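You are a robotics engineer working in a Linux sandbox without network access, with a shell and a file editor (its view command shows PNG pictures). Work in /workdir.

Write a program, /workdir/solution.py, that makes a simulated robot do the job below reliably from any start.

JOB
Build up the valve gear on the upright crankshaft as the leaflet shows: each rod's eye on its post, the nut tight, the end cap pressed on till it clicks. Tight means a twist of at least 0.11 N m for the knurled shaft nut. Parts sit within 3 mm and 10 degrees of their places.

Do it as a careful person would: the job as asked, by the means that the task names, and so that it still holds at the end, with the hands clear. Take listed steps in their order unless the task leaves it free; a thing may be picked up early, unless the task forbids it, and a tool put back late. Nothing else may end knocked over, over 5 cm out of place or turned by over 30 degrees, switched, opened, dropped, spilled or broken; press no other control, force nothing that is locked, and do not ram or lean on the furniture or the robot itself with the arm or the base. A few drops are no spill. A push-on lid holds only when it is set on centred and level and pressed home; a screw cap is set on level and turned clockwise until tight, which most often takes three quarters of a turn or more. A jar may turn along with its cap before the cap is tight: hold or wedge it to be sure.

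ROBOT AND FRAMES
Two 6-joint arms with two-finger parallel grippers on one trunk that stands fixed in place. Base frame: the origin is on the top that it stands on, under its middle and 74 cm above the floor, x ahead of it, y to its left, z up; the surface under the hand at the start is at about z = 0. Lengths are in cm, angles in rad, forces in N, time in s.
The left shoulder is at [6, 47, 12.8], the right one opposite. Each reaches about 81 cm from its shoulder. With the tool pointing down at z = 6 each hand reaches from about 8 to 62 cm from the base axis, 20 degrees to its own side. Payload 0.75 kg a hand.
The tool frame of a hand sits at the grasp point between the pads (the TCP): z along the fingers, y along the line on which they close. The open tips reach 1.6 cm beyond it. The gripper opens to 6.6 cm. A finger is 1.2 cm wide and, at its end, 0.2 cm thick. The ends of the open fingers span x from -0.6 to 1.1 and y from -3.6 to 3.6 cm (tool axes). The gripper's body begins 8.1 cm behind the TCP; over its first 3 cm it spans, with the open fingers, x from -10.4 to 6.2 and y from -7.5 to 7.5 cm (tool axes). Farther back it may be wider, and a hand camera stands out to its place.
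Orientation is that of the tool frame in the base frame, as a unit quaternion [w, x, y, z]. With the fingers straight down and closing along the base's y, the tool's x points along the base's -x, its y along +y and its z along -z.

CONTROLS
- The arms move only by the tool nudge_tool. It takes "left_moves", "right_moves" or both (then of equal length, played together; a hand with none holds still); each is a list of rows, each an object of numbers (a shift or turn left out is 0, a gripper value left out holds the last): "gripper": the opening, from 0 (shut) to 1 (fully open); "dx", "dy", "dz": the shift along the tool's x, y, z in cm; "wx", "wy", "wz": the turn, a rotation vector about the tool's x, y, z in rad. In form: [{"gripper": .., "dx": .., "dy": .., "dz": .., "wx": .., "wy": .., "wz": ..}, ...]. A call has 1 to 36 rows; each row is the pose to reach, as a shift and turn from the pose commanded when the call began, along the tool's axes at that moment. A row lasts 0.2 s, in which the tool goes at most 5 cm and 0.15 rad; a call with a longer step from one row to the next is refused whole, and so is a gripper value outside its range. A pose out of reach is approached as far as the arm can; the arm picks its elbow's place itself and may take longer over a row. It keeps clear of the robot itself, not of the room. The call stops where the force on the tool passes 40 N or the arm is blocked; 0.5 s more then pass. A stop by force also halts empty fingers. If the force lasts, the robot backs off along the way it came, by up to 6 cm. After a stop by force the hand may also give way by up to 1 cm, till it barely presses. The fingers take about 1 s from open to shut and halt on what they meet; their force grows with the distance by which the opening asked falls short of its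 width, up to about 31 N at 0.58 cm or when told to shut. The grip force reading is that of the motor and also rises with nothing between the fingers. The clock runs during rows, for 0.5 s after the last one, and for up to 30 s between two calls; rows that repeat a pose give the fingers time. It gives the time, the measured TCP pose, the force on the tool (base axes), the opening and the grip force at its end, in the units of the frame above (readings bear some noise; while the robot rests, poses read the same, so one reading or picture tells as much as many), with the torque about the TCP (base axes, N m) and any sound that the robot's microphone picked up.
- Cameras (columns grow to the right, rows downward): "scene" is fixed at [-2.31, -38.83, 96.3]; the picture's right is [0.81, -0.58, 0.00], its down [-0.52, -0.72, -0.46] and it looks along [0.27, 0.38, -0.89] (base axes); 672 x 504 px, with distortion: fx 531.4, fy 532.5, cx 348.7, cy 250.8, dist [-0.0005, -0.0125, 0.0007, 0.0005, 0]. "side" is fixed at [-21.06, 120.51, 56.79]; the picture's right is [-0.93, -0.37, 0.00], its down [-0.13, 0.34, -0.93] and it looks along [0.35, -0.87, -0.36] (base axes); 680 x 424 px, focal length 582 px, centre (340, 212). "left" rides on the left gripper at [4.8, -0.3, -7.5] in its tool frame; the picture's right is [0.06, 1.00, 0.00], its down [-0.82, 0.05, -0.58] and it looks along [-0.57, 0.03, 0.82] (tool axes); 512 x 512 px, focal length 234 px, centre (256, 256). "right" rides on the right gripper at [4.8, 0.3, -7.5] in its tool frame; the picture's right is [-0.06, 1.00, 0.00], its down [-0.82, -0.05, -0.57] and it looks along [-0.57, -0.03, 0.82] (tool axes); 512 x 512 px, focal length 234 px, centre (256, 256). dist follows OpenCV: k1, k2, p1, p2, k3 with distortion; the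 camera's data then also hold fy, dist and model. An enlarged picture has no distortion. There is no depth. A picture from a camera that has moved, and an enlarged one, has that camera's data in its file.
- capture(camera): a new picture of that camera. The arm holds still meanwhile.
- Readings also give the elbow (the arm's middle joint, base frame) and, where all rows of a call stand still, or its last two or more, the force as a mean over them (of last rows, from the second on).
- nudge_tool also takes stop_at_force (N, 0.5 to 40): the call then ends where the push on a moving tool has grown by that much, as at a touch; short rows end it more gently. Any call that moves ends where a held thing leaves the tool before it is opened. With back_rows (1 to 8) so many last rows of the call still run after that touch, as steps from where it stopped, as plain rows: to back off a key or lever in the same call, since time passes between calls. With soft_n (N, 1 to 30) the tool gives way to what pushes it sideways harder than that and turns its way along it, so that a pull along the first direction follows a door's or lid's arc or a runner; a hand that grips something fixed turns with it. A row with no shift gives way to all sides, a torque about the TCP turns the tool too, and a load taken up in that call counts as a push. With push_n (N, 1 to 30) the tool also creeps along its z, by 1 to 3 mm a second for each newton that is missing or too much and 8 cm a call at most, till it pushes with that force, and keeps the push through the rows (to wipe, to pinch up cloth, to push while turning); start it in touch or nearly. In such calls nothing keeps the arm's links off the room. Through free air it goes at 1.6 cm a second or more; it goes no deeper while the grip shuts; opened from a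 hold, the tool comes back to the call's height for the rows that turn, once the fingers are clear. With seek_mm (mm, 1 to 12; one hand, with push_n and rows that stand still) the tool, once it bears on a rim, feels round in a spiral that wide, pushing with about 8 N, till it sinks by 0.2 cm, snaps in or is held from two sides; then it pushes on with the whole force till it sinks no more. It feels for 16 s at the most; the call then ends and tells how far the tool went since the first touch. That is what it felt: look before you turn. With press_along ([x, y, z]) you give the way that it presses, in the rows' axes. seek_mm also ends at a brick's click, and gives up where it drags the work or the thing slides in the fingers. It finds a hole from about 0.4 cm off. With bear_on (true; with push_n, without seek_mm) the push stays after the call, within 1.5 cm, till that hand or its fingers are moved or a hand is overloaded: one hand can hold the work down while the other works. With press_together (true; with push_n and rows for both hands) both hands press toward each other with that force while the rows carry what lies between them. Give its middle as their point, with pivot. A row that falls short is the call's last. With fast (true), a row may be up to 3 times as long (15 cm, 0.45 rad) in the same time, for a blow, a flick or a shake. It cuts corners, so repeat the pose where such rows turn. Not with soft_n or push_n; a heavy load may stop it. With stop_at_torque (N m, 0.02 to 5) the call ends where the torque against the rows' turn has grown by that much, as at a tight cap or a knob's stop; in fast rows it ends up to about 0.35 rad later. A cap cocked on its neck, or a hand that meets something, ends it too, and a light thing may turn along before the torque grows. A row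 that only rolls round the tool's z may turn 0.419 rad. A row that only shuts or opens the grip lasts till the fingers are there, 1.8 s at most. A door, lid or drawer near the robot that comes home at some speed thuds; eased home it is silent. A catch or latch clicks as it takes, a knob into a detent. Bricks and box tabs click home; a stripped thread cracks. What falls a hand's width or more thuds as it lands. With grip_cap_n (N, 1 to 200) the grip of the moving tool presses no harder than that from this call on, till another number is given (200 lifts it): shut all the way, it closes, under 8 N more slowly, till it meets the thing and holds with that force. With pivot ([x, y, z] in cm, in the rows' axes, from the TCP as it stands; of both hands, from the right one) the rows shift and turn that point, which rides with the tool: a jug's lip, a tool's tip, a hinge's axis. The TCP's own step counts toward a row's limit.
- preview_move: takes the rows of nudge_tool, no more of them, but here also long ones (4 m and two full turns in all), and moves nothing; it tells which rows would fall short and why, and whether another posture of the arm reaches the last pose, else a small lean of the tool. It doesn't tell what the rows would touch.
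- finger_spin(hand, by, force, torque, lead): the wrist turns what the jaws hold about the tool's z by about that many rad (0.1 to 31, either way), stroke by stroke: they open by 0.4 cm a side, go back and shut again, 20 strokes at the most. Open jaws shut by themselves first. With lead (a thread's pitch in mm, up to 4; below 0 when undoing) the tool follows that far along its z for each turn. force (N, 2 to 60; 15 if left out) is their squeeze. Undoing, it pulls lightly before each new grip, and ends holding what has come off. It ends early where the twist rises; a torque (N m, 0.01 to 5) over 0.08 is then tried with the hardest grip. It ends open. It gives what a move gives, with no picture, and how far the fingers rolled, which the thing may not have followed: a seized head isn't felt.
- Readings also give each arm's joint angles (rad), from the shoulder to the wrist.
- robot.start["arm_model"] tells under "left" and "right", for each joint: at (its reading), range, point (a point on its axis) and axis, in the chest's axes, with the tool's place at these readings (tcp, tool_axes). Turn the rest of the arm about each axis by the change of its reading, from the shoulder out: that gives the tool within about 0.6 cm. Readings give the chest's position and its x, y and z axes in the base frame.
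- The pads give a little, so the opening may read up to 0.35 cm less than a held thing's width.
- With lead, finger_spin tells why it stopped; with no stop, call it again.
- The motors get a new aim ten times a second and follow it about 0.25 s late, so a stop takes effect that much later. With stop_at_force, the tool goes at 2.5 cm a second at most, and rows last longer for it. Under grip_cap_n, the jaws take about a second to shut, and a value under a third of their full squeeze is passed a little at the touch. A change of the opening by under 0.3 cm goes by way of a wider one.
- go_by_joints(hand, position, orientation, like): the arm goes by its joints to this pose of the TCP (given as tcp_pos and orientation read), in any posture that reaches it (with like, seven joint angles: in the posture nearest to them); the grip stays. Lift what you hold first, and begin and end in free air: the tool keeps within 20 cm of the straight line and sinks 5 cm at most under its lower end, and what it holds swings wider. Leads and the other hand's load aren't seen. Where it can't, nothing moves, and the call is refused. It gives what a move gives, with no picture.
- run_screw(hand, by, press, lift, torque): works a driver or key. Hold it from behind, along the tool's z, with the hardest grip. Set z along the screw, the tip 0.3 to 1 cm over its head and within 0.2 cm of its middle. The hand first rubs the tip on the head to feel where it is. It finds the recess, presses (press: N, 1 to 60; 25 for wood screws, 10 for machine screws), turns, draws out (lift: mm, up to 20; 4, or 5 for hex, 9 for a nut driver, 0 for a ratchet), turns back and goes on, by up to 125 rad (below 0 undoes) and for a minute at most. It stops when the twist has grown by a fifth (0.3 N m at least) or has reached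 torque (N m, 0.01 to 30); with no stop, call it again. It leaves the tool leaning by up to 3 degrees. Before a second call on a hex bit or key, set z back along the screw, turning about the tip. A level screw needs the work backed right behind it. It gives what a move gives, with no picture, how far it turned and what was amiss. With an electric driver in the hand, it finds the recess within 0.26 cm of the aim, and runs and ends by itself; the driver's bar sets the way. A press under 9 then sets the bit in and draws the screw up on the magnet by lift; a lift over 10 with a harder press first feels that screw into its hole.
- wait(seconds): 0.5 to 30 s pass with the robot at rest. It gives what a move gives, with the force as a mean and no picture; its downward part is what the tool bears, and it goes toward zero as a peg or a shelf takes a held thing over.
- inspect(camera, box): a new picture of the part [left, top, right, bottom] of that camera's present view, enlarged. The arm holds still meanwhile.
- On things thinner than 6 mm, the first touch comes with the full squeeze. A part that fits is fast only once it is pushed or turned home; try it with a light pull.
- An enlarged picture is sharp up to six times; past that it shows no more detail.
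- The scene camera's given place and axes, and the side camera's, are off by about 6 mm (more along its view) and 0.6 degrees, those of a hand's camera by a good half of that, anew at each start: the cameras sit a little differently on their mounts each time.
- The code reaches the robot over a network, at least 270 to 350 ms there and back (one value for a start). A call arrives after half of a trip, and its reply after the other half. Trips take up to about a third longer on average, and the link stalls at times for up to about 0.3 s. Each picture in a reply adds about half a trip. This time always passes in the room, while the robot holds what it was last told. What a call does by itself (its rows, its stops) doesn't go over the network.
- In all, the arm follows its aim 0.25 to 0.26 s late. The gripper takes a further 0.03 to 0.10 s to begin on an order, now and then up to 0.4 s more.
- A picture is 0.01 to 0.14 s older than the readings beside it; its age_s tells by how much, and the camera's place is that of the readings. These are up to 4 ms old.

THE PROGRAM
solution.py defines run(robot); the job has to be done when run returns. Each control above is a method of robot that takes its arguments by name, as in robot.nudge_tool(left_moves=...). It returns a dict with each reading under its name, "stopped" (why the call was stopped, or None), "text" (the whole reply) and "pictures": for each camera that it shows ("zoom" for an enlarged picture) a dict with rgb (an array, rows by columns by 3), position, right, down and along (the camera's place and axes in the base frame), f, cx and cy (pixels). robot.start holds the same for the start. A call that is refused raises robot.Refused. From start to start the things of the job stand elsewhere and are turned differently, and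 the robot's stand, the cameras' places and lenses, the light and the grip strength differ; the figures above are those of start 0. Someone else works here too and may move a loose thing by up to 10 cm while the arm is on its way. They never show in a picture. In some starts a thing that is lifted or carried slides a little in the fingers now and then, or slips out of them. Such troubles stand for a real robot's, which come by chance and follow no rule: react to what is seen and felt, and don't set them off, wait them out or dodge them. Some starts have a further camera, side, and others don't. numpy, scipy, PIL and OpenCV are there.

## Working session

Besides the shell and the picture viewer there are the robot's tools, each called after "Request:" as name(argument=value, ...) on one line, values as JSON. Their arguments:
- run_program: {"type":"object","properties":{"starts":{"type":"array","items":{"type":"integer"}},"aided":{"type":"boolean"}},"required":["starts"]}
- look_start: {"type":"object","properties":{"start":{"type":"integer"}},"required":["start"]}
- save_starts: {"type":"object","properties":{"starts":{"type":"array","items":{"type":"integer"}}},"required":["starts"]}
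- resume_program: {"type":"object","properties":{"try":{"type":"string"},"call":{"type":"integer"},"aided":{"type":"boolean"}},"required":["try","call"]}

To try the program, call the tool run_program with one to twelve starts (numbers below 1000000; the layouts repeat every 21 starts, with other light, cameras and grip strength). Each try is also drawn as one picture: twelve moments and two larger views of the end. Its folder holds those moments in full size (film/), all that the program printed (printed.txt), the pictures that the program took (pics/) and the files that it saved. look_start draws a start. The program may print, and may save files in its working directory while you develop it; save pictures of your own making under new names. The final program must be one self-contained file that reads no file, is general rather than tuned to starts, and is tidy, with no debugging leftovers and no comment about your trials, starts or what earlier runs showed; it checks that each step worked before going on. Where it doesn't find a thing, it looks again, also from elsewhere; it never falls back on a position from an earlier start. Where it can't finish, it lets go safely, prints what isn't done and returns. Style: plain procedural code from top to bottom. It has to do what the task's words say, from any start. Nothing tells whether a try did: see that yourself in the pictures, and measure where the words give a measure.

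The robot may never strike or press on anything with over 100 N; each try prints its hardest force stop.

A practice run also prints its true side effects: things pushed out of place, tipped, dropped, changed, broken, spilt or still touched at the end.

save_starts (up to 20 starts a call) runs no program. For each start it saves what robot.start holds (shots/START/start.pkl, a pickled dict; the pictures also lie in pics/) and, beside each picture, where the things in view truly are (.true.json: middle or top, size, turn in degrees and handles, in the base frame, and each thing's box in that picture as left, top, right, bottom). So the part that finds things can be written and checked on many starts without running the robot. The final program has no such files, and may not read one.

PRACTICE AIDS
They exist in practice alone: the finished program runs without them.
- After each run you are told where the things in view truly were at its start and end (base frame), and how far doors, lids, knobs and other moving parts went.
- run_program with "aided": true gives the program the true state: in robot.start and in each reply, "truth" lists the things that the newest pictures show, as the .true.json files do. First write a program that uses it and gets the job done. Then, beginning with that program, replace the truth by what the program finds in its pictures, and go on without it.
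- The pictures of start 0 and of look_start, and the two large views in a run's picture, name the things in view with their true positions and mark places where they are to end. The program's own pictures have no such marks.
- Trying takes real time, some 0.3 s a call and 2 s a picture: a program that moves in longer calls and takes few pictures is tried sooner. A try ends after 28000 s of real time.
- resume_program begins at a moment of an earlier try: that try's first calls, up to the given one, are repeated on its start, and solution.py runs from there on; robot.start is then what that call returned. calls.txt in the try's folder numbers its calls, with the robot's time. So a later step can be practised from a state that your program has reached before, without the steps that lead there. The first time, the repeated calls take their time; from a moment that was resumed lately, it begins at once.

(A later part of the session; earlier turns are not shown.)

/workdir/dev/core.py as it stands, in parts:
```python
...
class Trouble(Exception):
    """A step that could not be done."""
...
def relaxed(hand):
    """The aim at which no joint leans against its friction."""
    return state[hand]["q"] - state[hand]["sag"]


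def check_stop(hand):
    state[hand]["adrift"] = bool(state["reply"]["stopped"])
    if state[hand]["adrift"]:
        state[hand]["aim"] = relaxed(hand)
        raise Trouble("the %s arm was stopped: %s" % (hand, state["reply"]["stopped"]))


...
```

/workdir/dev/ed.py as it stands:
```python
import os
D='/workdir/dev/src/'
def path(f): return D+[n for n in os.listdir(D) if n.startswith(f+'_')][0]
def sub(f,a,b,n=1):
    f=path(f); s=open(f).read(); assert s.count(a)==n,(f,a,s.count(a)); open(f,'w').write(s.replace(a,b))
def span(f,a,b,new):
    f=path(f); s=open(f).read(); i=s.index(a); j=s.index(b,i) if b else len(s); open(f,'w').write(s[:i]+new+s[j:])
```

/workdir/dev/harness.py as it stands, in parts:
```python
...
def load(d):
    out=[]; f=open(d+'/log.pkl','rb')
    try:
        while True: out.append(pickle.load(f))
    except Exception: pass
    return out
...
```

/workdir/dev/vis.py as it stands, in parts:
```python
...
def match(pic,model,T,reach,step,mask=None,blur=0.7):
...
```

```bash
cd /workdir; cat > /tmp/c.py <<'E'
import sys; sys.path.insert(0,'/workdir/dev')
import harness, numpy as np
np.set_printoptions(precision=2,suppress=True,linewidth=220)
L=harness.load('/workdir/runs/'+sys.argv[1]); a,b=int(sys.argv[2]),int(sys.argv[3])
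for n,name,k,r in L[a:b+1]:
    ks={x:(len(y) if x.endswith('moves') else y) for x,y in k.items() if x not in('like','orientation')}
    h=k.get('hand') or k.get('camera') or ('left' if 'left_moves' in k else 'right')
    if 'left_tcp_pos' not in r or h not in('left','right'): print(n,name,ks); continue
    last=k.get(h+'_moves',[{}])[-1]
    print(n,name,ks,'t',r.get('time'),r[h+'_tcp_pos'],np.array(r[h+'_joint angles']),'F',r[h+'_ft_force'],'w',r[h+'_grip_width'],r['stopped'],r.get('heard') or '', np.array([last.get(c,0) for c in('dx','dy','dz','wx','wy','wz')]) if len(sys.argv)>4 else '')
E
python3 /tmp/c.py 022_start216 634 662 x; cat runs/022_start216/printed.txt | tail
```

```text
634 inspect {'camera': 'left', 'box': [191.378060551391, 94.07642007766816, 334.5091555209173, 237.20751504719448]}
635 go_by_joints {'hand': 'left', 'position': [13.820731321050218, -0.3351104037729433, 14.389877264464609]} t 1283.7 [13.74, -0.05, 13.64] [1.41 0.49 0.   1.18 0.   1.55 0.54] F [-2.4, 9.5, -3.4] w 6.59 None  [0 0 0 0 0 0]
636 nudge_tool {'left_moves': 7} t 1286.0 [8.98, 1.27, 6.85] [1.36 0.86 0.   0.9  0.38 1.97 0.54] F [-2.7, 14.0, -0.2] w 6.59 None  [ 3.72 -3.    6.95  0.1   0.63  0.  ]
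637 inspect {'camera': 'left', 'box': [192.53006558790108, 177.38394409582244, 317.0426705982267, 301.8965491061481]}
638 capture {'camera': 'scene'}
639 nudge_tool {'left_moves': 5} t 1289.9 [9.0, 1.25, 5.22] [1.35 0.88 0.   0.92 0.38 1.93 0.52] F [1.3, -3.1, 2.2] w 4.49 None  [-2.21  0.22  3.04 -0.    0.01 -0.  ]
640 nudge_tool {'left_moves': 5} t 1291.7 [9.11, 1.32, 4.61] [1.35 0.9  0.   0.91 0.37 1.94 0.53] F [-0.7, 6.0, 1.8] w 4.49 None  [-0.44  0.09  0.22 -0.01  0.01 -0.01]
641 nudge_tool {'left_moves': 5} t 1293.6 [8.9, 1.5, 4.68] [1.35 0.91 0.   0.9  0.39 1.96 0.54] F [-1.5, 10.4, 0.4] w 4.49 None  [ 0.35 -0.07 -0.    0.    0.03 -0.  ]
642 nudge_tool {'left_moves': 5} t 1295.5 [9.05, 1.23, 4.48] [1.35 0.92 0.   0.89 0.38 1.96 0.55] F [-0.5, -1.1, 3.1] w 4.49 None  [-0.42  0.01  0.16 -0.   -0.01 -0.01]
643 nudge_tool {'left_moves': 5} t 1297.3 [8.95, 1.37, 4.34] [1.35 0.93 0.   0.87 0.39 1.98 0.56] F [-1.1, 6.1, 1.7] w 4.49 None  [ 0.14 -0.    0.16 -0.    0.02 -0.  ]
644 nudge_tool {'left_moves': 5} t 1299.2 [9.1, 1.42, 4.13] [1.35 0.94 0.   0.86 0.39 1.99 0.57] F [-2.4, 9.7, 2.2] w 4.49 None  [-0.29  0.06  0.   -0.01 -0.   -0.01]
645 nudge_tool {'left_moves': 4} t 1300.8 [9.0, 1.07, 4.82] [1.35 0.94 0.   0.83 0.4  2.01 0.58] F [1.3, -4.1, -0.8] w 4.49 None  [ 0.91 -0.33 -1.27  0.02 -0.01  0.01]
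646 nudge_tool {'left_moves': 7} t 1303.1 [9.1, 1.27, 3.26] [1.35 0.91 0.   0.93 0.37 1.9  0.51] F [3.8, -16.5, -2.2] w 4.49 None  [-0.68  0.21  1.05  0.   -0.06  0.04]
647 nudge_tool {'left_moves': 5} t 1304.9 [8.98, 1.28, 2.58] [1.35 0.91 0.   0.95 0.38 1.87 0.5 ] F [1.3, -3.1, 2.7] w 4.49 None  [-0.93  0.08  1.64  0.    0.02 -0.01]
648 nudge_tool {'left_moves': 3} t 1306.4 [8.89, 1.27, 2.59] [1.35 0.91 0.   0.95 0.38 1.87 0.5 ] F [-0.9, 3.5, 0.6] w 4.49 None  [-0.11 -0.05 -0.16  0.01  0.   -0.01]
649 nudge_tool {'left_moves': 4} t 1308.1 [8.88, 1.35, 2.3] [1.35 0.92 0.   0.95 0.38 1.87 0.51] F [-2.6, 9.2, 2.2] w 4.49 None  [-0.22  0.12  0.16 -0.01 -0.   -0.  ]
650 nudge_tool {'left_moves': 3} t 1309.5 [8.91, 1.27, 2.2] [1.35 0.92 0.   0.95 0.38 1.87 0.51] F [-1.6, 3.1, 2.6] w 4.49 None  [-0.16  0.    0.16 -0.   -0.   -0.01]
651 nudge_tool {'left_moves': 3} t 1311.0 [8.9, 1.43, 2.19] [1.35 0.92 0.   0.95 0.38 1.88 0.51] F [0.1, 2.6, 2.3] w 4.49 None  [ 0.16  0.19  0.16 -0.01  0.02 -0.  ]
652 nudge_tool {'left_moves': 7} t 1313.3 [8.96, 1.27, 6.62] [1.35 0.88 0.   0.88 0.39 1.99 0.56] F [-0.5, -0.6, -4.5] w 4.49 None  [ 3.81 -0.46 -4.82  0.01 -0.03  0.01]
653 nudge_tool {'left_moves': 15} t 1317.5 [29.29, -2.42, 31.76] [1.13 0.62 0.   0.37 0.   1.78 0.38] F [3.9, -8.3, 4.5] w 4.49 None  [  3.61  11.37 -29.69   0.1   -1.07  -0.03]
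654 nudge_tool {'left_moves': 18} t 1318.6 [29.14, -2.12, 33.28] [1.13 0.66 0.   0.23 0.   1.85 0.38] F [-1.3, 2.1, -0.3] w 4.49 None  [18.31 35.29 -7.22 -0.27  0.26 -0.65]
655 nudge_tool {'right_moves': 2} t 1319.8 [40.25, -37.82, 25.26] [ 0.3   0.    0.    1.49 -0.07  1.67  0.35] F [1.4, 1.0, -1.7] w 6.58 None  [ 0.09 -0.01 -0.41 -0.01 -0.    0.  ]
656 nudge_tool {'right_moves': 20} t 1323.8 [31.6, -12.11, 23.29] [ 0.97  0.35  0.    1.09 -0.08  1.82  0.37] F [-0.3, -17.5, -1.8] w 6.58 None  [26.35 35.27  1.92  0.09  0.02 -1.04]
657 nudge_tool {'right_moves': 19} t 1328.5 [25.34, -5.16, 8.83] [0.98 0.8  0.   0.93 0.39 1.93 0.81] F [-4.2, -22.8, 7.9] w 6.58 None  [-0.27  9.93 13.89 -0.16  0.61  0.37]
658 inspect {'camera': 'right', 'box': [329.6201718046492, 2.7204456404017634, 437.87295295545994, 110.97322679121253]}
659 nudge_tool {'right_moves': 23} t 1333.3 [35.04, -15.42, 10.62] [0.66 0.64 0.   1.16 0.38 1.86 0.67] F [-9.3, -4.1, -1.3] w 6.58 stopped in row 11 (right hand): the force on the tool passed its limit at 40 N (the readings are from after the stop); the commanded pose is now the measured one  [  5.53 -51.85 -13.32  -0.25  -0.6    0.6 ]
660 go_by_joints {'hand': 'right', 'position': [34.47752412451342, -14.480308027466283, 11.232424829499186]} t 1334.3 [34.38, -14.72, 10.58] [0.68 0.65 0.   1.14 0.38 1.88 0.69] F [-7.0, -5.9, -1.1] w 6.58 None  [0 0 0 0 0 0]
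661 go_by_joints {'hand': 'right', 'position': [39.74629668062252, -37.09183594141334, 25.807319703118903]} t 1336.5 [39.91, -36.91, 25.0] [ 0.32  0.01  0.    1.49 -0.06  1.69  0.36] F [7.7, 2.2, 3.8] w 6.58 None  [0 0 0 0 0 0]
662 nudge_tool {'left_moves': 33} t 1340.0 [29.32, -2.28, 32.85] [ 1.13  0.67  0.    0.24 -0.01  1.84  0.37] F [-1.9, 2.2, -1.0] w 4.49 None  [-0.13  0.61 -0.01 -0.   -0.   -0.01]
wall 1968 cpu 195
```

```bash
cd /workdir; cat > /tmp/t.py <<'E'
import sys; sys.path.insert(0,'/workdir/dev')
import harness, numpy as np
L=harness.load('/workdir/runs/'+sys.argv[1])
for a in sys.argv[2:]:
    n,name,k,r=L[int(a)]; print(n,name,r.get('text')[:900]); print({k:v for k,v in r.items() if k in('stopped','note','notes')}); print(list(r.keys()))
E
python3 /tmp/t.py 022_start216 654 662; python3 - <<'E'
import sys,glob,re,collections; sys.path.insert(0,'/workdir/dev')
import harness
C=collections.Counter()
for d in sorted(glob.glob('/workdir/runs/02[012]_*')+glob.glob('/workdir/runs/01[89]_*')):
    for n,name,k,r in harness.load(d):
        if name in('nudge_tool','go_by_joints'):
            t=r.get('text','').split('\n')
            for l in t:
                if not re.match(r'(time|left_|right_|chest)',l):
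                    C[re.sub(r'[-\d.]+','#',l)[:200]]+=1
for l,c in C.most_common(40): print(c,l)
E
```

```text
654 nudge_tool time: 1318.6
left_tcp_pos: [29.14, -2.12, 33.28]
left_orientation: [0.145, 0.359, 0.912, -0.138]
left_ft_force: [-1.3, 2.1, -0.3]
left_torque: [-0.23, -0.01, -0.04]
left_grip_width: 4.49
left_grasp_force: 0.2
left_joint angles: [1.129, 0.663, 0.0, 0.227, 0.002, 1.85, 0.379]
left_elbow: [15.9, 26.02, 32.8]
left hand out of reach, approached as far as the arm can: row 1 (row 1: the arm is stretched; short by 1.7 cm and 0.017 rad)
right_tcp_pos: [40.31, -37.93, 25.28]
right_orientation: [0.001, 0.028, 0.999, -0.039]
right_ft_force: [-0.8, 0.2, -0.8]
right_torque: [0.02, 0.01, 0.03]
right_grip_width: 4.48
right_grasp_force: 0.0
right_joint angles: [0.302, 0.002, 0.0, 1.489, -0.075, 1.674, 0.349]
right_elbow: [11.71, -45.21, 42.79]
left joints allow a turn about the tool's z of: [3.316, -2.618]
chest position: [0.01, -0.02, 12.8]
chest axes: [[1.0, 0.0, 0.0], [0.0, 1.0, 0.0], [0.0, 0.0, 1.0]]
{'stopped': None}
['stopped', 'text', 'time', 'left_tcp_pos', 'left_orientation', 'left_ft_force', 'left_torque', 'left_grip_width', 'left_grasp_force', 'left_joint angles', 'left_elbow', 'left hand out of reach, approached as far as the arm can', 'right_tcp_pos', 'right_orientation', 'right_ft_force', 'right_torque', 'right_grip_width', 'right_grasp_force', 'right_joint angles', 'right_elbow', "left joints allow a turn about the tool's z of", 'chest position', 'chest axes', 'truth', 'pictures']
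662 nudge_tool time: 1340.0
left_tcp_pos: [29.32, -2.28, 32.85]
left_orientation: [0.146, 0.363, 0.911, -0.133]
left_ft_force: [-1.9, 2.2, -1.0]
left_torque: [-0.18, -0.06, 0.01]
left_grip_width: 4.49
left_grasp_force: 0.0
left_joint angles: [1.131, 0.665, 0.0, 0.239, -0.007, 1.84, 0.368]
left_elbow: [15.91, 25.99, 32.68]
left hand out of reach, approached as far as the arm can: row 1 (row 1: the arm is stretched; short by 2.4 cm and 0.035 rad)
right_tcp_pos: [39.88, -36.95, 24.96]
right_orientation: [-0.011, 0.025, 0.999, -0.036]
right_ft_force: [6.4, 1.7, 2.8]
right_torque: [0.0, 0.18, 0.01]
right_grip_width: 6.58
right_grasp_force: 0.0
right_joint angles: [0.321, 0.012, 0.0, 1.489, -0.059, 1.688, 0.365]
right_elbow: [12.0, -45.0, 42.7]
left joints allow a turn about the tool's z of: [3.316, -2.618]
chest position: [0.01, -0.02, 12.8]
chest axes: [[1.0, 0.0, 0.0], [0.0, 1.0, 0.0], [0.0, 0.0, 1.0]]
st
{'stopped': None}
['stopped', 'text', 'time', 'left_tcp_pos', 'left_orientation', 'left_ft_force', 'left_torque', 'left_grip_width', 'left_grasp_force', 'left_joint angles', 'left_elbow', 'left hand out of reach, approached as far as the arm can', 'right_tcp_pos', 'right_orientation', 'right_ft_force', 'right_torque', 'right_grip_width', 'right_grasp_force', 'right_joint angles', 'right_elbow', "left joints allow a turn about the tool's z of", 'chest position', 'chest axes', 'stops so far', 'truth', 'pictures']Traceback (most recent call last):
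  File "<stdin>", line 5, in <module>
  File "/workdir/dev/harness.py", line 31, in load
    out=[]; f=open(d+'/log.pkl','rb')
              ~~~~^^^^^^^^^^^^^^^^^^^
FileNotFoundError: [Errno 2] No such file or directory: '/workdir/runs/018_start25/log.pkl'
```

```bash
cd /workdir; python3 - <<'E'
import sys,glob,re,collections,os; sys.path.insert(0,'/workdir/dev')
import harness
C=collections.defaultdict(list)
for d in sorted(glob.glob('/workdir/runs/02[012]_*')+glob.glob('/workdir/runs/01[6789]_*')):
    if not os.path.exists(d+'/log.pkl'): continue
    for n,name,k,r in harness.load(d):
        if name in('nudge_tool','go_by_joints'):
            t=r.get('text','').split('\n')
            for l in t:
                if not re.match(r'(time|left_|right_|chest|left joints|right joints)',l):
                    C[re.sub(r'[-\d.]+','#',l)[:230]].append((d[-12:],n))
for l,c in sorted(C.items(),key=lambda x:-len(x[1]))[:40]: print(len(c),l,c[:4])
E
python3 /tmp/t.py 022_start216 635 636 639 640 641 642 643 644 645 646 653 656 657 | grep -i reach | grep -v "^\["
```

```text
1371 stops so far: #, the hardest at # N [('s/016_start3', 200), ('s/016_start3', 201), ('s/016_start3', 202), ('s/016_start3', 203)]
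502 head pan, tilt: [#, #] [('s/016_start1', 1), ('s/016_start1', 2), ('s/016_start1', 4), ('s/016_start1', 5)]
47 heard: thud [('s/016_start2', 432), ('019_start104', 65), ('019_start104', 87), ('019_start104', 119)]
18 heard: snap [('s/016_start1', 624), ('s/016_start2', 663), ('s/016_start5', 675), ('s/016_start7', 568)]
6 stopped (left hand): the held thing left the tool; the commanded pose is now the measured one [('s/016_start2', 432), ('019_start104', 159), ('/020_start11', 144), ('/020_start11', 520)]
4 stopped in row # (left hand): the held thing left the tool; the commanded pose is now the measured one [('021_start210', 311), ('021_start210', 409), ('/021_start22', 107), ('/021_start22', 150)]
4 left hand out of reach, approached as far as the arm can: row # (row #: the arm would meet the robot's body; short by # cm and # rad) [('022_start213', 304), ('022_start216', 137), ('022_start216', 413), ('022_start216', 639)]
3 stopped in row # (right hand): the force on the tool passed its limit at # N (the readings are from after the stop); the commanded pose is now the measured one [('s/016_start3', 200), ('022_start214', 525), ('022_start216', 659)]
3 stopped (right hand): the held thing left the tool; the commanded pose is now the measured one [('019_start104', 309), ('/020_start11', 229), ('/020_start11', 243)]
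3 stopped (left hand): the force on the tool passed its limit at # N (the readings are from after the stop); the commanded pose is now the measured one [('/020_start16', 279), ('s/020_start6', 373), ('s/020_start9', 353)]
2 right hand out of reach, approached as far as the arm can: row # (row #: the arm would meet the robot's body; short by # cm and # rad) [('/020_start13', 424), ('/020_start13', 432)]
2 left hand out of reach, approached as far as the arm can: row # (row #: the arm is stretched; short by # cm and # rad) [('022_start216', 654), ('022_start216', 662)]
1 stopped (right hand): the force on the tool passed its limit at # N (the readings are from after the stop); the commanded pose is now the measured one [('s/016_start3', 430)]
1 the right upper arm leant on something, up to # N [('/020_start13', 425)]
1 right hand out of reach, approached as far as the arm can: row # (row #: the arm would meet the other arm; short by # cm and # rad) [('022_start216', 656)]
1 stopped in row # (right hand): the held thing left the tool; the commanded pose is now the measured one [('/022_start43', 396)]
left hand out of reach, approached as far as the arm can: row 3 (row 3: the arm would meet the robot's body; short by 0.5 cm and 0.0 rad)
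right hand out of reach, approached as far as the arm can: row 14 (row 14: the arm would meet the other arm; short by 1.9 cm and 0.035 rad)
```

```bash
cd /workdir; python3 /tmp/c.py 020_start13 420 434; python3 /tmp/t.py 020_start13 424 425 432 | grep -iE "reach|leant|elbow:" | grep -v "^\["; grep -E "^\[4[1-3][0-9]\]" runs/020_start13/out.txt | cut -c1-200; for x in "022_start213 304" "022_start216 137" "022_start216 413"; do set -- $x; python3 /tmp/c.py $1 $(($2-1)) $(($2+1)); python3 /tmp/t.py $1 $2 | grep reach | grep -v "^\["; done
```

```text
420 go_by_joints {'hand': 'right', 'position': [45.890611563231865, -34.47229911292927, 10.144127711504304]} t 708.8 [45.55, -34.61, 9.56] [ 0.33  0.55  0.    1.28 -0.05  1.74  1.32] F [-9.3, -3.7, -0.3] w 6.6 None  
421 go_by_joints {'hand': 'right', 'position': [22.869441359711594, -36.26583356964421, 9.043744665400862]} t 711.2 [22.78, -36.33, 8.84] [ 0.17 -0.41  0.    2.52  0.44  1.11  1.3 ] F [5.5, 0.6, 1.2] w 6.6 None  
422 go_by_joints {'hand': 'right', 'position': [19.86921487230003, -36.423354046218954, 7.09275818381456]} t 712.4 [19.79, -36.52, 6.97] [ 0.17 -0.49  0.    2.66  0.48  1.06  1.32] F [5.5, 0.1, 0.1] w 6.6 None  
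423 inspect {'camera': 'right', 'box': [207.08983189937848, 177.43880018548248, 306.84613021785526, 277.1950985039593]}
424 nudge_tool {'right_moves': 5} t 714.7 [19.94, -36.49, 6.78] [ 0.17 -0.48  0.    2.66  0.48  1.04  1.32] F [0.3, -1.0, 3.9] w 3.5 None  
425 nudge_tool {'right_moves': 8} t 717.2 [20.04, -36.46, 6.13] [ 0.17 -0.38  0.    2.62  0.47  1.08  1.38] F [0.7, -0.7, 3.5] w 3.5 None  
426 nudge_tool {'right_moves': 7} t 719.5 [20.03, -36.31, 6.02] [ 0.17 -0.32  0.    2.59  0.47  1.12  1.37] F [-0.6, -1.2, 2.2] w 3.5 None  
427 nudge_tool {'right_moves': 7} t 721.7 [20.08, -36.49, 5.98] [ 0.18 -0.28  0.    2.56  0.45  1.15  1.42] F [-1.3, 0.1, 1.4] w 3.5 None  
428 nudge_tool {'right_moves': 7} t 724.0 [20.15, -36.37, 5.85] [ 0.18 -0.23  0.    2.53  0.44  1.18  1.46] F [-0.6, -0.9, 1.8] w 3.5 None  
429 nudge_tool {'right_moves': 7} t 726.3 [20.17, -36.51, 5.79] [ 0.18 -0.2   0.    2.51  0.43  1.2   1.42] F [-1.5, -0.1, 1.3] w 3.5 None  
430 nudge_tool {'right_moves': 7} t 728.5 [20.36, -36.41, 5.84] [ 0.18 -0.17  0.    2.49  0.43  1.23  1.46] F [1.0, 0.5, 4.0] w 3.5 None  
431 nudge_tool {'right_moves': 9} t 731.2 [19.6, -36.51, 5.26] [ 0.17 -0.45  0.    2.7   0.51  0.98  1.26] F [4.7, 0.6, -0.1] w 3.5 None  
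432 nudge_tool {'right_moves': 10} t 733.7 [19.31, -36.65, 5.77] [ 0.16 -0.48  0.    2.7   0.5   1.01  1.28] F [1.0, -0.6, 2.8] w 3.5 None  
433 nudge_tool {'right_moves': 11} t 736.7 [19.65, -36.63, 5.86] [ 0.16 -0.41  0.    2.65  0.49  1.06  1.3 ] F [1.9, -0.2, 3.1] w 3.5 None  
434 nudge_tool {'right_moves': 11} t 739.7 [19.97, -36.5, 5.89] [ 0.15 -0.33  0.    2.6   0.48  1.1   1.33] F [0.7, -0.6, 3.7] w 3.5 None  
left_elbow: [10.9, 45.69, 43.0]
right_elbow: [-2.58, -48.48, 42.1]
right hand out of reach, approached as far as the arm can: row 2 (row 2: the arm would meet the robot's body; short by 0.7 cm and 0.0 rad)
left_elbow: [10.9, 45.69, 43.0]
right_elbow: [0.4, -47.99, 42.91]
the right upper arm leant on something, up to 13 N
left_elbow: [10.79, 45.8, 42.99]
right_elbow: [-2.4, -48.39, 42.18]
right hand out of reach, approached as far as the arm can: row 8 (row 8: the arm would meet the robot's body; short by 0.9 cm and 0.0 rad)
[410] peck 19.65 [0 0 0] [-0.073 -0.085 18.845] [-2.7, 3.0, -0.6]
[412] peck 17.1 [0 0 0] [ 0.032 -0.008 16.601] [-3.3, 4.6, 2.0]
[413] bottom [ 0.029  0.002 -0.042] [4.4, -6.0, 5.0]
[415] seat coupling 0.83 [ 0.008  0.007 -0.025  0.002  0.008  0.005]
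[416] DONE 10 coupling
[416] CHECKPOINT step11 call 416 t 700.6
[423] look nut 0.93 [ 0.279 -0.013  0.077  0.     0.     0.   ]
[423] take nut right direct False [ 20.514 -35.184   0.338] lean 0.45
[436] TROUBLE the fingers do not get down beside the nut
303 capture {'camera': 'scene'}
304 nudge_tool {'left_moves': 5} t 594.1 [9.05, 0.38, 5.48] [1.39 0.96 0.   0.75 0.3  2.04 0.5 ] F [0.1, -2.9, 3.0] w 4.5 None  
305 nudge_tool {'left_moves': 6} t 596.1 [8.93, 0.41, 4.92] [1.39 0.98 0.   0.73 0.31 2.06 0.51] F [1.6, -3.6, 2.1] w 4.5 None  
left hand out of reach, approached as far as the arm can: row 3 (row 3: the arm would meet the robot's body; short by 1.2 cm and 0.0 rad)
136 capture {'camera': 'scene'}
137 nudge_tool {'left_moves': 5} t 270.3 [7.59, 5.23, 5.38] [1.3  0.62 0.   1.41 0.51 1.62 0.68] F [-2.5, 9.6, 2.1] w 4.49 None  
138 nudge_tool {'left_moves': 5} t 272.1 [7.65, 5.06, 5.04] [1.29 0.62 0.   1.42 0.52 1.59 0.62] F [0.4, -2.3, 2.5] w 4.49 None  
left hand out of reach, approached as far as the arm can: row 3 (row 3: the arm would meet the robot's body; short by 0.7 cm and 0.017 rad)
412 capture {'camera': 'scene'}
413 nudge_tool {'left_moves': 5} t 825.8 [6.6, 6.89, 4.5] [ 1.78  0.12  0.    2.28 -1.19  0.5  -1.41] F [-1.1, -1.3, 3.0] w 4.5 None  
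414 nudge_tool {'left_moves': 3} t 827.2 [6.67, 7.12, 4.07] [ 1.78  0.13  0.    2.28 -1.18  0.51 -1.45] F [1.1, 5.1, 1.4] w 4.5 None  
left hand out of reach, approached as far as the arm can: row 4 (row 4: the arm would meet the robot's body; short by 1.0 cm and 0.0 rad)
```

```bash
cd /workdir; python3 - <<'E'
import sys; sys.path.insert(0,'dev')
from ed import *
sub('b','''    state[hand]["adrift"] = bool(state["reply"]["stopped"])
    if state[hand]["adrift"]:
        state[hand]["aim"] = relaxed(hand)
        raise Trouble("the %s arm was stopped: %s" % (hand, state["reply"]["stopped"]))
''','''    """Ends the step if a move was cut short or the arm met something; the robot's aim is then no longer the one noted here."""
    why = state["reply"]["stopped"] or next((key for key in state["reply"] if "out of reach" in key or "leant on" in key), None)
    state[hand]["adrift"] = bool(why)
    if why:
        state[hand]["aim"] = relaxed(hand)
        raise Trouble("the %s arm was stopped: %s" % (hand, why))
''')
E
python3 - <<'E'
import sys; sys.path.insert(0,'/workdir/dev')
import harness
L=harness.load('/workdir/runs/020_start13'); print([k for k in L[425][3]])
E
for s in 301 302 303 304; do echo == $s; grep -A14 -E "DROP" runs/022_start$s/out.txt | grep -v hunch | cut -c1-230 | head -50; done
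```

```text
['stopped', 'text', 'time', 'left_tcp_pos', 'left_orientation', 'left_ft_force', 'left_torque', 'left_grip_width', 'left_grasp_force', 'left_joint angles', 'left_elbow', 'right_tcp_pos', 'right_orientation', 'right_ft_force', 'right_torque', 'right_grip_width', 'right_grasp_force', 'right_joint angles', 'right_elbow', "right joints allow a turn about the tool's z of", 'the right upper arm leant on something, up to 13 N', 'chest position', 'chest axes', 'truth', 'pictures']
== 301
[75] DROP bush [28.375  9.929 20.824] [([29.0, 9.5, 8.6], 59.0, 0)]
[75] TROUBLE practice drop
[77] LOST bush [28.395  9.929 20.854] 0.0 [([29.0, 9.5, 8.6], 59.0, 0)]
[81] stand  0.83 [-0.021 -0.006  0.022 -0.     0.002 -0.004]
[83] shaft bush 0.57 (array([-0.037,  0.042,  0.176,  0.003, -0.002, -0.   ]), [0.56, 0.57, 0.0, 0.22], [([29.0, 9.5, 8.6], 59.0, 0)])
[84] DONE 0 bush
[84] CHECKPOINT step1 call 84 t 176.5
[87] posture bright sheave 0.69 0.01
[87] look bright sheave 0.75 [-0.085  0.05  -0.23   0.006  0.009  0.012]
[88] take bright sheave left direct True [45.072 11.201 -0.109] tilt 0.00 lean 0.00 gap 1.00 [([45.3, 11.4, 0.6], -48.0, 0)]
[91] at grasp [0.023 0.115 0.029]
[92] width 2.68 32.6
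[96] held bright sheave 0.84 [ 0.024 -0.005  0.078  0.001  0.003  0.026]
[97] stand  0.85 [-0.033 -0.004  0.09   0.     0.001 -0.003]
[102] DROP bright sheave [28.996  9.756 20.439] [([33.7, 14.5, 2.0], 10.0, 180)]
[102] TROUBLE practice drop
[104] LOST bright sheave [28.99   9.764 20.449] 0.0 [([33.7, 14.5, 2.0], 10.0, 180)]
[109] stand  0.83 [-0.039  0.016  0.019  0.     0.    -0.002]
[111] shaft bright sheave 0.35 (array([ 0.17 ,  1.093,  1.167,  0.025, -0.049,  1.638]), [0.24, 0.35, 0.21, 0.2], [([33.7, 14.5, 2.0], 10.0, 180)])
[116] posture bright sheave 0.99 3.13
[119] posture bright sheave 0.99 3.13
[120] take bright sheave left direct False [33.24  14.361  2.553] tilt 3.13 lean 0.70 gap 1.00 [([33.7, 14.5, 2.0], 10.0, 180)]
[124] at grasp [-0.026  0.125 -0.018]
--
[309] DROP black sheave [28.733  9.625 20.034] [([28.9, 9.0, 17.3], -90.0, 12)]
[309] TROUBLE practice drop
[311] LOST black sheave [28.731  9.631 20.032] 0.0 [([28.9, 9.0, 17.3], -90.0, 12)]
[316] stand  0.77 [ 0.015 -0.022  0.015 -0.    -0.002 -0.004]
[318] shaft black sheave 0.42 (array([-0.117, -0.012,  6.264,  0.129, -0.082,  0.228]), [0.25, 0.25, 0.42, 0.35], [([28.9, 9.0, 17.3], -90.0, 12)])
== 302
[99] DROP bright sheave [28.883  9.857 20.59 ] [([31.4, 14.6, 2.0], 13.0, 180)]
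[99] TROUBLE practice drop
[101] LOST bright sheave [28.883  9.867 20.59 ] 0.0 [([31.4, 14.6, 2.0], 13.0, 180)]
[105] stand  0.82 [-0.005 -0.038 -0.005  0.     0.002  0.001]
[107] shaft bright sheave 0.32 (array([0.914, 0.726, 1.065, 0.001, 0.033, 1.119]), [0.27, 0.32, 0.07, 0.07], [([31.4, 14.6, 2.0], 13.0, 180)])
[109] UNREACHABLE bright sheave [30.902 14.235  2.62 ]
== 303
[75] DROP bush [29.101  9.222 20.722] [([29.0, 9.5, 8.6], -177.0, 0)]
[75] TROUBLE practice drop
[77] LOST bush [29.101  9.222 20.722] 0.0 [([29.0, 9.5, 8.6], -177.0, 0)]
[81] stand  0.82 [-0.027 -0.036 -0.106  0.001  0.003  0.002]
[83] shaft bush 0.50 (array([-0.078, -0.   ,  0.092,  0.007,  0.01 ,  0.003]), [0.49, 0.5, 0.1, 0.0], [([29.0, 9.5, 8.6], -177.0, 0)])
== 304
[96] DROP bush [ 28.491 -10.374  17.593] [([29.0, -10.5, 8.6], 89.0, 0)]
[96] TROUBLE practice drop
[98] LOST bush [ 28.481 -10.374  17.593] 0.72 [([29.0, -10.5, 8.6], 89.0, 0)]
[103] stand  0.83 [-0.004  0.03   0.026 -0.002 -0.002 -0.002]
[105] shaft bush 0.56 (array([ 0.041, -0.044,  0.031, -0.027, -0.016, -0.008]), [0.54, 0.56, 0.0, 0.0], [([29.0, -10.5, 8.6], 89.0, 0)])
[106] DONE 0 bush
[106] CHECKPOINT step1 call 106 t 219.2
[111] posture bright sheave 0.77 0.01
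[111] look bright sheave 0.85 [ 0.031  0.233  0.044  0.002 -0.002 -0.031]
[112] take bright sheave left direct False [42.03  13.738  0.448] tilt 0.00 lean 0.00 gap 0.84 [([42.4, 13.6, 1.1], 6.0, 0)]
[117] at grasp [ 0.071 -0.032 -0.115]
[118] width 2.68 25.8
[120] held bright sheave 0.84 [ 0.03   0.003  0.077  0.002 -0.007 -0.002]
[123] set down bright sheave 0.01 0.00 [18.275  6.156  1.926] [-0.01  -0.045 -0.008] True
[129] posture bright sheave 0.02 1.24
--
[169] DROP bright sheave [ 28.534 -10.168  20.201] [([28.9, -10.0, 17.4], -82.0, 12)]
[169] TROUBLE practice drop
[171] LOST bright sheave [ 28.534 -10.168  20.211] 0.0 [([28.9, -10.0, 17.4], -82.0, 12)]
[176] stand  0.80 [ 0.051  0.058  0.027 -0.003  0.001 -0.001]
[178] shaft bright sheave 0.54 (array([ 0.011,  0.039,  7.631, -0.216,  0.01 ,  0.135]), [0.21, 0.22, 0.54, 0.26], [([28.9, -10.0, 17.4], -82.0, 12)])
[185] held bright sheave 0.82 [-0.018 -0.118 -0.076 -0.21   0.017 -0.027]
[186] stand  0.84 [ 0.025  0.032  0.033 -0.    -0.001 -0.001]
[189] peck 19.65 [0 0 0] [ 0.038  0.048 18.806] [-2.7, -3.1, -0.9]
[192] peck 17.1 [0 0 0] [ 0.059  0.018 16.509] [-2.7, -3.7, 3.0]
[195] bottom [ 0.075 -0.04   0.846] [-0.9, -0.8, 8.3]
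[197] seat bright sheave 0.84 [ 0.043 -0.088 -0.055 -0.001  0.005 -0.011]
[198] DONE 1 bright sheave
[198] CHECKPOINT step2 call 198 t 374.7
[201] look bronze rod 0.84 [-0.106  0.284  0.056 -0.003 -0.025 -0.003]
[202] take bronze rod right direct True [11.526  8.596 -0.062] tilt 0.00 lean 0.00 gap 1.00 [([34.3, 14.9, 0.9], 57.0, 0), ([13.0, 5.8, 0.5], -68.0, 0)]
--
[218] DROP bronze rod [28.367 -9.767 11.406] [([34.3, 14.9, 0.9], 57.0, 0), ([28.8, -7.1, 10.5], 89.0, 20)]
[218] TROUBLE practice drop
[220] LOST bronze rod [28.375 -9.743 11.444] 0.0 [([34.3, 14.9, 0.9], 57.0, 0), ([28.8, -7.1, 10.5], 89.0, 20)]
[225] stand  0.81 [ 0.038  0.062  0.048 -0.001 -0.001  0.   ]
[227] shaft bronze rod 0.62 (array([ 0.004,  0.18 ,  0.256, -0.031,  0.103,  0.007]), [0.48, 0.62, 0.15, 0.11], [([34.3, 14.9, 0.9], 57.0, 0), ([28.8, -7.1, 10.5], 89.0, 20)])
[228] DONE 2 bronze rod
[228] CHECKPOINT step3 call 228 t 420.4
[233] posture black sheave 0.77 0.00
[233] look black sheave 0.89 [-0.157  0.102  0.173 -0.    -0.005  0.184]
[234] take black sheave left direct False [36.292  6.026  0.446] tilt 0.00 lean 0.00 gap 0.98 [([37.3, 5.8, 1.1], -40.0, 0)]
[237] at grasp [ 0.028 -0.045  0.057]
[238] width 2.68 26.2
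[240] held black sheave 0.86 [ 0.036  0.014  0.022 -0.004 -0.004 -0.013]
[244] set down black sheave -0.00 0.01 [12.283  1.826  1.985] [ 0.055 -0.105 -0.018] True
[250] posture black sheave 0.72 0.01
--
[268] DROP black sheave [28.501 -9.933 17.621] [([29.0, -10.9, 11.0], -91.0, 0)]
[268] TROUBLE practice drop
```

```bash
cd /workdir; python3 - <<'E'
import sys,glob,re,collections,os; sys.path.insert(0,'/workdir/dev')
import harness, numpy as np
for d in sorted(glob.glob('/workdir/runs/0[012]*_*')):
    if not os.path.exists(d+'/log.pkl'): continue
    L=harness.load(d)
    for n,name,k,r in L:
        if r.get('stopped') and 'held thing' in r['stopped']:
            h='left' if 'left hand' in r['stopped'] else 'right'
            print(d[14:],n,h,r[h+'_tcp_pos'],r['stopped'][:18],len(k.get(h+'_moves',[])))
E
python3 -c "import mujoco" ; for s in 301 302 303 304; do grep -E "DONE|Not done" runs/022_start$s/out.txt | tail -2 | cut -c1-150; done
```

```text
016_start2 432 left [14.81, 5.22, 25.36] stopped (left hand 0
019_start104 159 left [45.25, 17.83, 7.04] stopped (left hand 0
019_start104 309 right [25.85, -9.95, 7.72] stopped (right han 0
020_start11 144 left [37.52, 31.89, 26.74] stopped (left hand 0
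020_start11 229 right [13.5, -21.9, 6.95] stopped (right han 0
020_start11 243 right [23.89, -6.28, 15.39] stopped (right han 0
020_start11 520 left [10.5, 9.47, 7.74] stopped (left hand 0
020_start12 66 left [40.91, 19.03, 7.34] stopped (left hand 0
020_start12 230 left [14.19, 4.07, 7.64] stopped (left hand 0
021_start210 311 left [22.91, 18.34, 12.59] stopped in row 9 ( 13
021_start210 409 left [13.74, 1.64, 6.43] stopped in row 6 ( 6
021_start22 107 left [9.72, 29.26, 7.36] stopped in row 1 ( 9
021_start22 150 left [31.83, 21.74, 7.4] stopped in row 1 ( 16
022_start43 396 right [43.57, -12.26, 6.74] stopped in row 1 ( 15
[288] DONE 2 bronze rod
[402] Not done, because the black sheave is not found within reach: black sheave, bronze rod, collar, brass sheave, green rod, collar, flywheel, coupl
[81] DONE 0 bush
[196] Not done, because the bright sheave is not found within reach: bright sheave, bronze rod, black sheave, bronze rod, collar, brass sheave, green 
[160] Not done, because the bush is not found within reach: bush, bright sheave, bronze rod, black sheave, bronze rod, collar, brass sheave, green rod
[228] DONE 2 bronze rod
[369] Not done, because the black sheave is not found within reach: black sheave, bronze rod, collar, brass sheave, green rod, collar, flywheel, coupl
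```

```bash
cd /workdir; python3 - <<'E'
import cv2,numpy as np,glob
fs=['022_start301/notes/0083_shaft','022_start301/notes/0111_shaft','022_start301/notes/0318_shaft','022_start303/notes/0083_shaft','022_start304/notes/0178_shaft','022_start304/notes/0227_shaft']
fs=[glob.glob('runs/'+f[:-8]+'*_shaft.jpg') for f in fs]; fs=sorted({x for f in fs for x in f}); fs+=sorted(glob.glob('runs/022_start304/notes/027*_shaft.jpg')+glob.glob('runs/022_start304/notes/028*_shaft.jpg')); fs=sorted(set(fs)); print(fs)
ims=[cv2.resize(cv2.imread(f),(400,400)) for f in fs][:8]
while len(ims)%4: ims.append(ims[0]*0)
cv2.imwrite('/tmp/a.png',np.vstack([np.hstack(ims[i:i+4]) for i in range(0,len(ims),4)]))
E
```

```text
['runs/022_start301/notes/0083_shaft.jpg', 'runs/022_start301/notes/0111_shaft.jpg', 'runs/022_start301/notes/0318_shaft.jpg', 'runs/022_start303/notes/0083_shaft.jpg', 'runs/022_start304/notes/0105_shaft.jpg', 'runs/022_start304/notes/0178_shaft.jpg', 'runs/022_start304/notes/0227_shaft.jpg', 'runs/022_start304/notes/0277_shaft.jpg']
```

View /tmp/a.png

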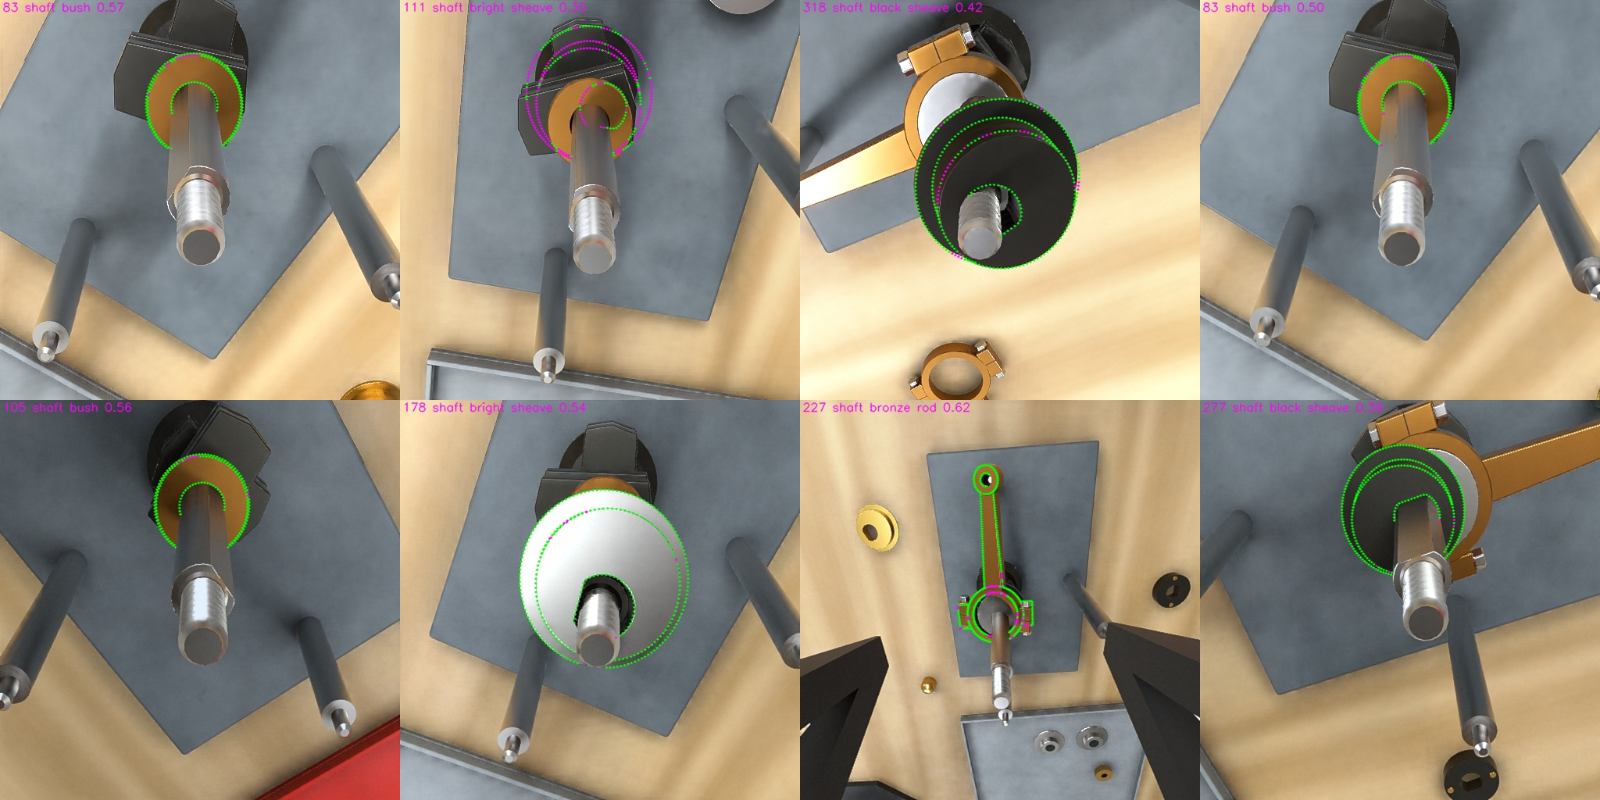

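```bash
cd /workdir; for s in 214 215 212; do echo == $s; grep -vE "hunch|peck|stand  |held |bottom|seat |CHECK|width|at grasp" runs/022_start$s/out.txt | tail -32 | cut -c1-210; done; grep -h "seat .* rod" runs/020_*/out.txt | awk '{print $5,$0}' | cut -c1-110 | sort | awk 'NR%3==1'
```

```text
== 214
[440] take collar right direct True [ 32.193 -28.275   0.254] tilt 0.00 lean 0.00 gap 1.00 [([29.0, -0.5, 12.2], 97.0, 0), ([31.9, -28.4, 1.0], 26.0, 0)]
[451] DROP collar [ 32.444 -14.116  16.357] [([29.0, -0.5, 12.2], 97.0, 0), ([29.6, -10.7, 1.6], 37.0, 34)]
[451] TROUBLE practice drop
[453] LOST collar [ 32.454 -14.11   16.388] 0.0 [([29.0, -0.5, 12.2], 97.0, 0), ([29.6, -10.7, 1.6], 37.0, 34)]
[464] posture collar 0.73 0.59
[465] take collar right direct False [ 29.429 -10.346   0.975] tilt 0.59 lean 0.45 gap 1.00 [([29.0, -0.5, 12.2], 97.0, 0), ([29.6, -10.7, 1.6], 37.0, 34)]
[469] TROUBLE a fingertip lands on something beside the collar
[474] posture collar 0.69 0.59
[475] take collar right direct False [ 29.36  -10.471   0.974] tilt 0.59 lean 0.45 gap 1.00 [([29.0, -0.5, 12.2], 97.0, 0), ([29.6, -10.7, 1.6], 37.0, 34)]
[478] TROUBLE a fingertip lands on something beside the collar
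[483] posture collar 0.80 0.59
[484] take collar right direct False [ 29.398 -10.328   1.022] tilt 0.59 lean 0.45 gap 1.00 [([29.0, -0.5, 12.2], 97.0, 0), ([29.6, -10.7, 1.6], 37.0, 34)]
[489] TROUBLE a fingertip lands on something beside the collar
[494] posture collar 0.71 0.59
[495] take collar right direct False [ 29.507 -10.341   0.988] tilt 0.59 lean 0.45 gap 1.00 [([29.0, -0.5, 12.2], 97.0, 0), ([29.6, -10.7, 1.6], 37.0, 34)]
[498] TROUBLE a fingertip lands on something beside the collar
[503] posture collar 0.73 0.60
[504] take collar right direct False [ 29.402 -10.365   1.044] tilt 0.60 lean 0.45 gap 1.00 [([29.0, -0.5, 12.2], 97.0, 0), ([29.6, -10.7, 1.6], 37.0, 34)]
[507] TROUBLE a fingertip lands on something beside the collar
[512] posture collar 0.73 0.59
[513] take collar right direct False [ 29.405 -10.361   0.929] tilt 0.59 lean 0.45 gap 1.00 [([29.0, -0.5, 12.2], 97.0, 0), ([29.7, -10.7, 1.6], 37.0, 34)]
[516] TROUBLE a fingertip lands on something beside the collar
[521] posture collar 0.66 0.59
[522] take collar right direct False [ 29.501 -10.317   1.018] tilt 0.59 lean 0.45 gap 1.00 [([29.0, -0.5, 12.2], 97.0, 0), ([29.7, -10.7, 1.6], 37.0, 34)]
[525] TROUBLE the right arm was stopped: stopped in row 4 (right hand): the force on the tool passed its limit at 46 N (the readings are from after the stop); the commanded pose is now the measured one
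[531] posture collar 0.74 0.58
[532] take collar right direct False [ 29.482 -10.404   0.931] tilt 0.58 lean 0.45 gap 1.00 [([29.0, -0.5, 12.2], 97.0, 0), ([29.7, -10.7, 1.6], 37.0, 34)]
[535] TROUBLE a fingertip lands on something beside the collar
[541] posture collar 0.68 0.58
[542] take collar right direct False [ 29.456 -10.38    0.879] tilt 0.58 lean 0.60 gap 0.76 [([29.0, -0.5, 12.2], 97.0, 0), ([29.7, -10.7, 1.6], 37.0, 34)]
[546] TROUBLE a fingertip lands on something beside the collar
[546] Not done, because a fingertip lands on something beside the collar: collar, flywheel, coupling, nut, cap.
== 215
[287] DONE 3 black sheave
[290] look bronze rod 0.74 [ 0.05   0.022  0.029  0.018 -0.04  -0.009]
[291] take bronze rod left direct False [26.385 27.101  0.685] tilt 0.00 lean 0.00 gap 1.00 [([29.0, 12.9, 9.9], 90.0, 0), ([28.5, 24.6, 1.5], -56.0, 171)]
[294] TROUBLE a fingertip lands on something beside the bronze rod
[298] look bronze rod 0.75 [-0.081 -0.049 -0.1   -0.02  -0.043 -0.   ]
[299] take bronze rod left direct False [26.299 27.139  0.585] tilt 0.00 lean 0.00 gap 1.00 [([29.0, 12.9, 9.9], 90.0, 0), ([28.5, 24.6, 1.5], -56.0, 171)]
[302] TROUBLE a fingertip lands on something beside the bronze rod
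[306] look bronze rod 0.74 [ 0.104  0.025 -0.016  0.002 -0.044  0.004]
[307] take bronze rod left direct False [26.379 27.068  0.569] tilt 0.00 lean 0.00 gap 1.00 [([29.0, 12.9, 9.9], 90.0, 0), ([28.5, 24.6, 1.5], -56.0, 171)]
[310] TROUBLE a fingertip lands on something beside the bronze rod
[314] look bronze rod 0.75 [ 0.062  0.033  0.003 -0.004 -0.047 -0.   ]
[315] take bronze rod left direct False [26.442 27.036  0.571] tilt 0.00 lean 0.00 gap 1.00 [([29.0, 12.9, 9.9], 90.0, 0), ([28.5, 24.5, 1.5], -56.0, 171)]
[318] TROUBLE a fingertip lands on something beside the bronze rod
[322] look bronze rod 0.74 [ 0.003 -0.009  0.041  0.011 -0.041  0.001]
[323] take bronze rod left direct False [26.436 27.029  0.612] tilt 0.00 lean 0.00 gap 1.00 [([29.0, 12.9, 9.9], 90.0, 0), ([28.5, 24.5, 1.5], -56.0, 171)]
[326] TROUBLE a fingertip lands on something beside the bronze rod
[330] look bronze rod 0.75 [ 0.021 -0.074 -0.019  0.001 -0.047  0.004]
[331] take bronze rod left direct False [26.388 26.969  0.593] tilt 0.00 lean 0.00 gap 1.00 [([29.0, 12.9, 9.9], 90.0, 0), ([28.5, 24.5, 1.5], -56.0, 171)]
[334] TROUBLE a fingertip lands on something beside the bronze rod
[338] look bronze rod 0.74 [ 0.03   0.069  0.002  0.007 -0.044 -0.006]
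[339] take bronze rod left direct False [26.462 26.984  0.595] tilt 0.00 lean 0.00 gap 1.00 [([29.0, 12.9, 9.9], 90.0, 0), ([28.6, 24.5, 1.5], -56.0, 171)]
[342] TROUBLE a fingertip lands on something beside the bronze rod
[346] look bronze rod 0.74 [ 0.016 -0.02   0.021 -0.006 -0.054  0.011]
[347] take bronze rod left direct False [26.454 26.959  0.617] tilt 0.00 lean 0.00 gap 1.00 [([29.0, 12.9, 9.9], 90.0, 0), ([28.6, 24.5, 1.5], -56.0, 171)]
[350] TROUBLE a fingertip lands on something beside the bronze rod
[354] look bronze rod 0.74 [ 0.035  0.026 -0.03  -0.007 -0.043 -0.008]
[355] take bronze rod left direct False [26.495 26.946  0.586] tilt 0.00 lean 0.00 gap 1.00 [([29.0, 12.9, 9.9], 90.0, 0), ([28.6, 24.5, 1.5], -56.0, 171)]
[358] TROUBLE a fingertip lands on something beside the bronze rod
[362] look bronze rod 0.75 [ 0.021 -0.027  0.009 -0.011 -0.047  0.002]
[363] take bronze rod left direct False [26.485 26.913  0.595] tilt 0.00 lean 0.00 gap 1.00 [([29.0, 12.9, 9.9], 90.0, 0), ([28.6, 24.4, 1.5], -56.0, 171)]
[366] TROUBLE a fingertip lands on something beside the bronze rod
[366] Not done, because a fingertip lands on something beside the bronze rod: bronze rod, collar, brass sheave, green rod, collar, flywheel, coupling, nut, cap.
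== 212
[601] take collar left direct True [13.676  4.603 -0.121] tilt 0.00 lean 0.00 gap 1.00 [([13.8, 4.7, 0.6], -149.0, 0), ([29.0, 9.5, 12.2], -19.0, 0)]
[619] DONE 8 collar
[624] posture flywheel 0.81 0.02
[624] look flywheel 0.92 [ 0.03   0.005  0.019  0.002 -0.004 -0.083]
[625] take flywheel left direct True [18.588  3.776 -0.071] tilt 0.00 lean 0.00 gap 1.00 [([18.7, 3.8, 0.7], -98.0, 0)]
[636] DROP flywheel [20.755  4.168 16.721] [([20.2, 1.6, 0.7], -96.0, 0)]
[636] TROUBLE practice drop
[638] LOST flywheel [20.768  4.156 16.699] 0.0 [([20.2, 1.6, 0.7], -96.0, 0)]
[648] posture flywheel 0.89 0.02
[648] look flywheel 0.93 [ 0.043  0.007  0.003 -0.001  0.003  0.068]
[650] posture flywheel 0.88 0.02
[650] look flywheel 0.92 [ 0.001  0.043 -0.007  0.003  0.002 -0.032]
[651] take flywheel left direct True [20.058  1.701 -0.098] tilt 0.00 lean 0.00 gap 1.00 [([20.2, 1.6, 0.7], -96.0, 0)]
[674] DONE 9 flywheel
[678] posture coupling 0.86 0.01
[678] look coupling 0.85 [-0.029 -0.181 -0.226 -0.002  0.    -0.658]
[679] take coupling right direct False [ 36.828 -34.972  -0.084] tilt 0.00 lean 0.00 gap 1.00 [([36.7, -35.1, 0.5], -62.0, 0)]
[691] set down coupling 0.01 0.00 [13.99   0.37   1.913] [-0.018  0.02  -0.01 ] True
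[698] posture coupling 0.83 0.00
[698] look coupling 0.84 [ 0.021  0.152 -0.191  0.002  0.001  0.   ]
[699] take coupling left direct True [13.939 -0.14   0.009] tilt 0.00 lean 0.00 gap 1.00 [([14.1, -0.1, 0.5], 73.0, 0)]
[718] DONE 10 coupling
[722] posture nut 0.69 0.01
[722] look nut 0.83 [ 0.085 -0.15  -0.053  0.001  0.001  0.   ]
[723] take nut left direct True [11.561 -8.543  0.178] tilt 0.00 lean 0.00 gap 1.00 [([11.6, -8.5, 0.6], -97.0, 0)]
[733] DROP nut [12.79  -8.859 15.363] [([4.4, -2.5, 0.6], 143.0, 0)]
[733] TROUBLE practice drop
[735] LOST nut [12.792 -8.863 15.393] 0.0 [([4.4, -2.5, 0.6], 143.0, 0)]
[745] UNREACHABLE nut [ 4.252 -2.537  0.206]
[745] UNREACHABLE nut [ 4.051 -2.205  0.48 ]
[821] TROUBLE the nut is not found within reach
[821] Not done, because the nut is not found within reach: nut, cap.
0.73 [273] seat green rod 0.73 [ 0.035 -0.081 -0.025 -0.004 -0.017  0.006]
0.76 [297] seat green rod 0.76 [ 0.023 -0.058 -0.015 -0.002 -0.012  0.002]
0.77 [308] seat green rod 0.77 [ 0.005 -0.054 -0.024 -0.001 -0.015  0.002]
0.78 [127] seat bronze rod 0.78 [ 0.04   0.078  0.03  -0.011 -0.025 -0.011]
0.79 [151] seat bronze rod 0.79 [ 0.037  0.052 -0.002 -0.001 -0.016 -0.002]
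0.80 [131] seat bronze rod 0.80 [ 0.041  0.047 -0.003  0.    -0.022 -0.002]
0.80 [166] seat bronze rod 0.80 [ 0.06   0.071 -0.004  0.01  -0.025 -0.001]
0.81 [191] seat bronze rod 0.81 [ 0.063  0.045 -0.029 -0.005 -0.007 -0.002]
0.82 [197] seat bronze rod 0.82 [ 0.039  0.053 -0.003 -0.006 -0.    -0.008]
0.83 [128] seat bronze rod 0.83 [-0.025  0.006  0.023  0.002 -0.023 -0.004]
```

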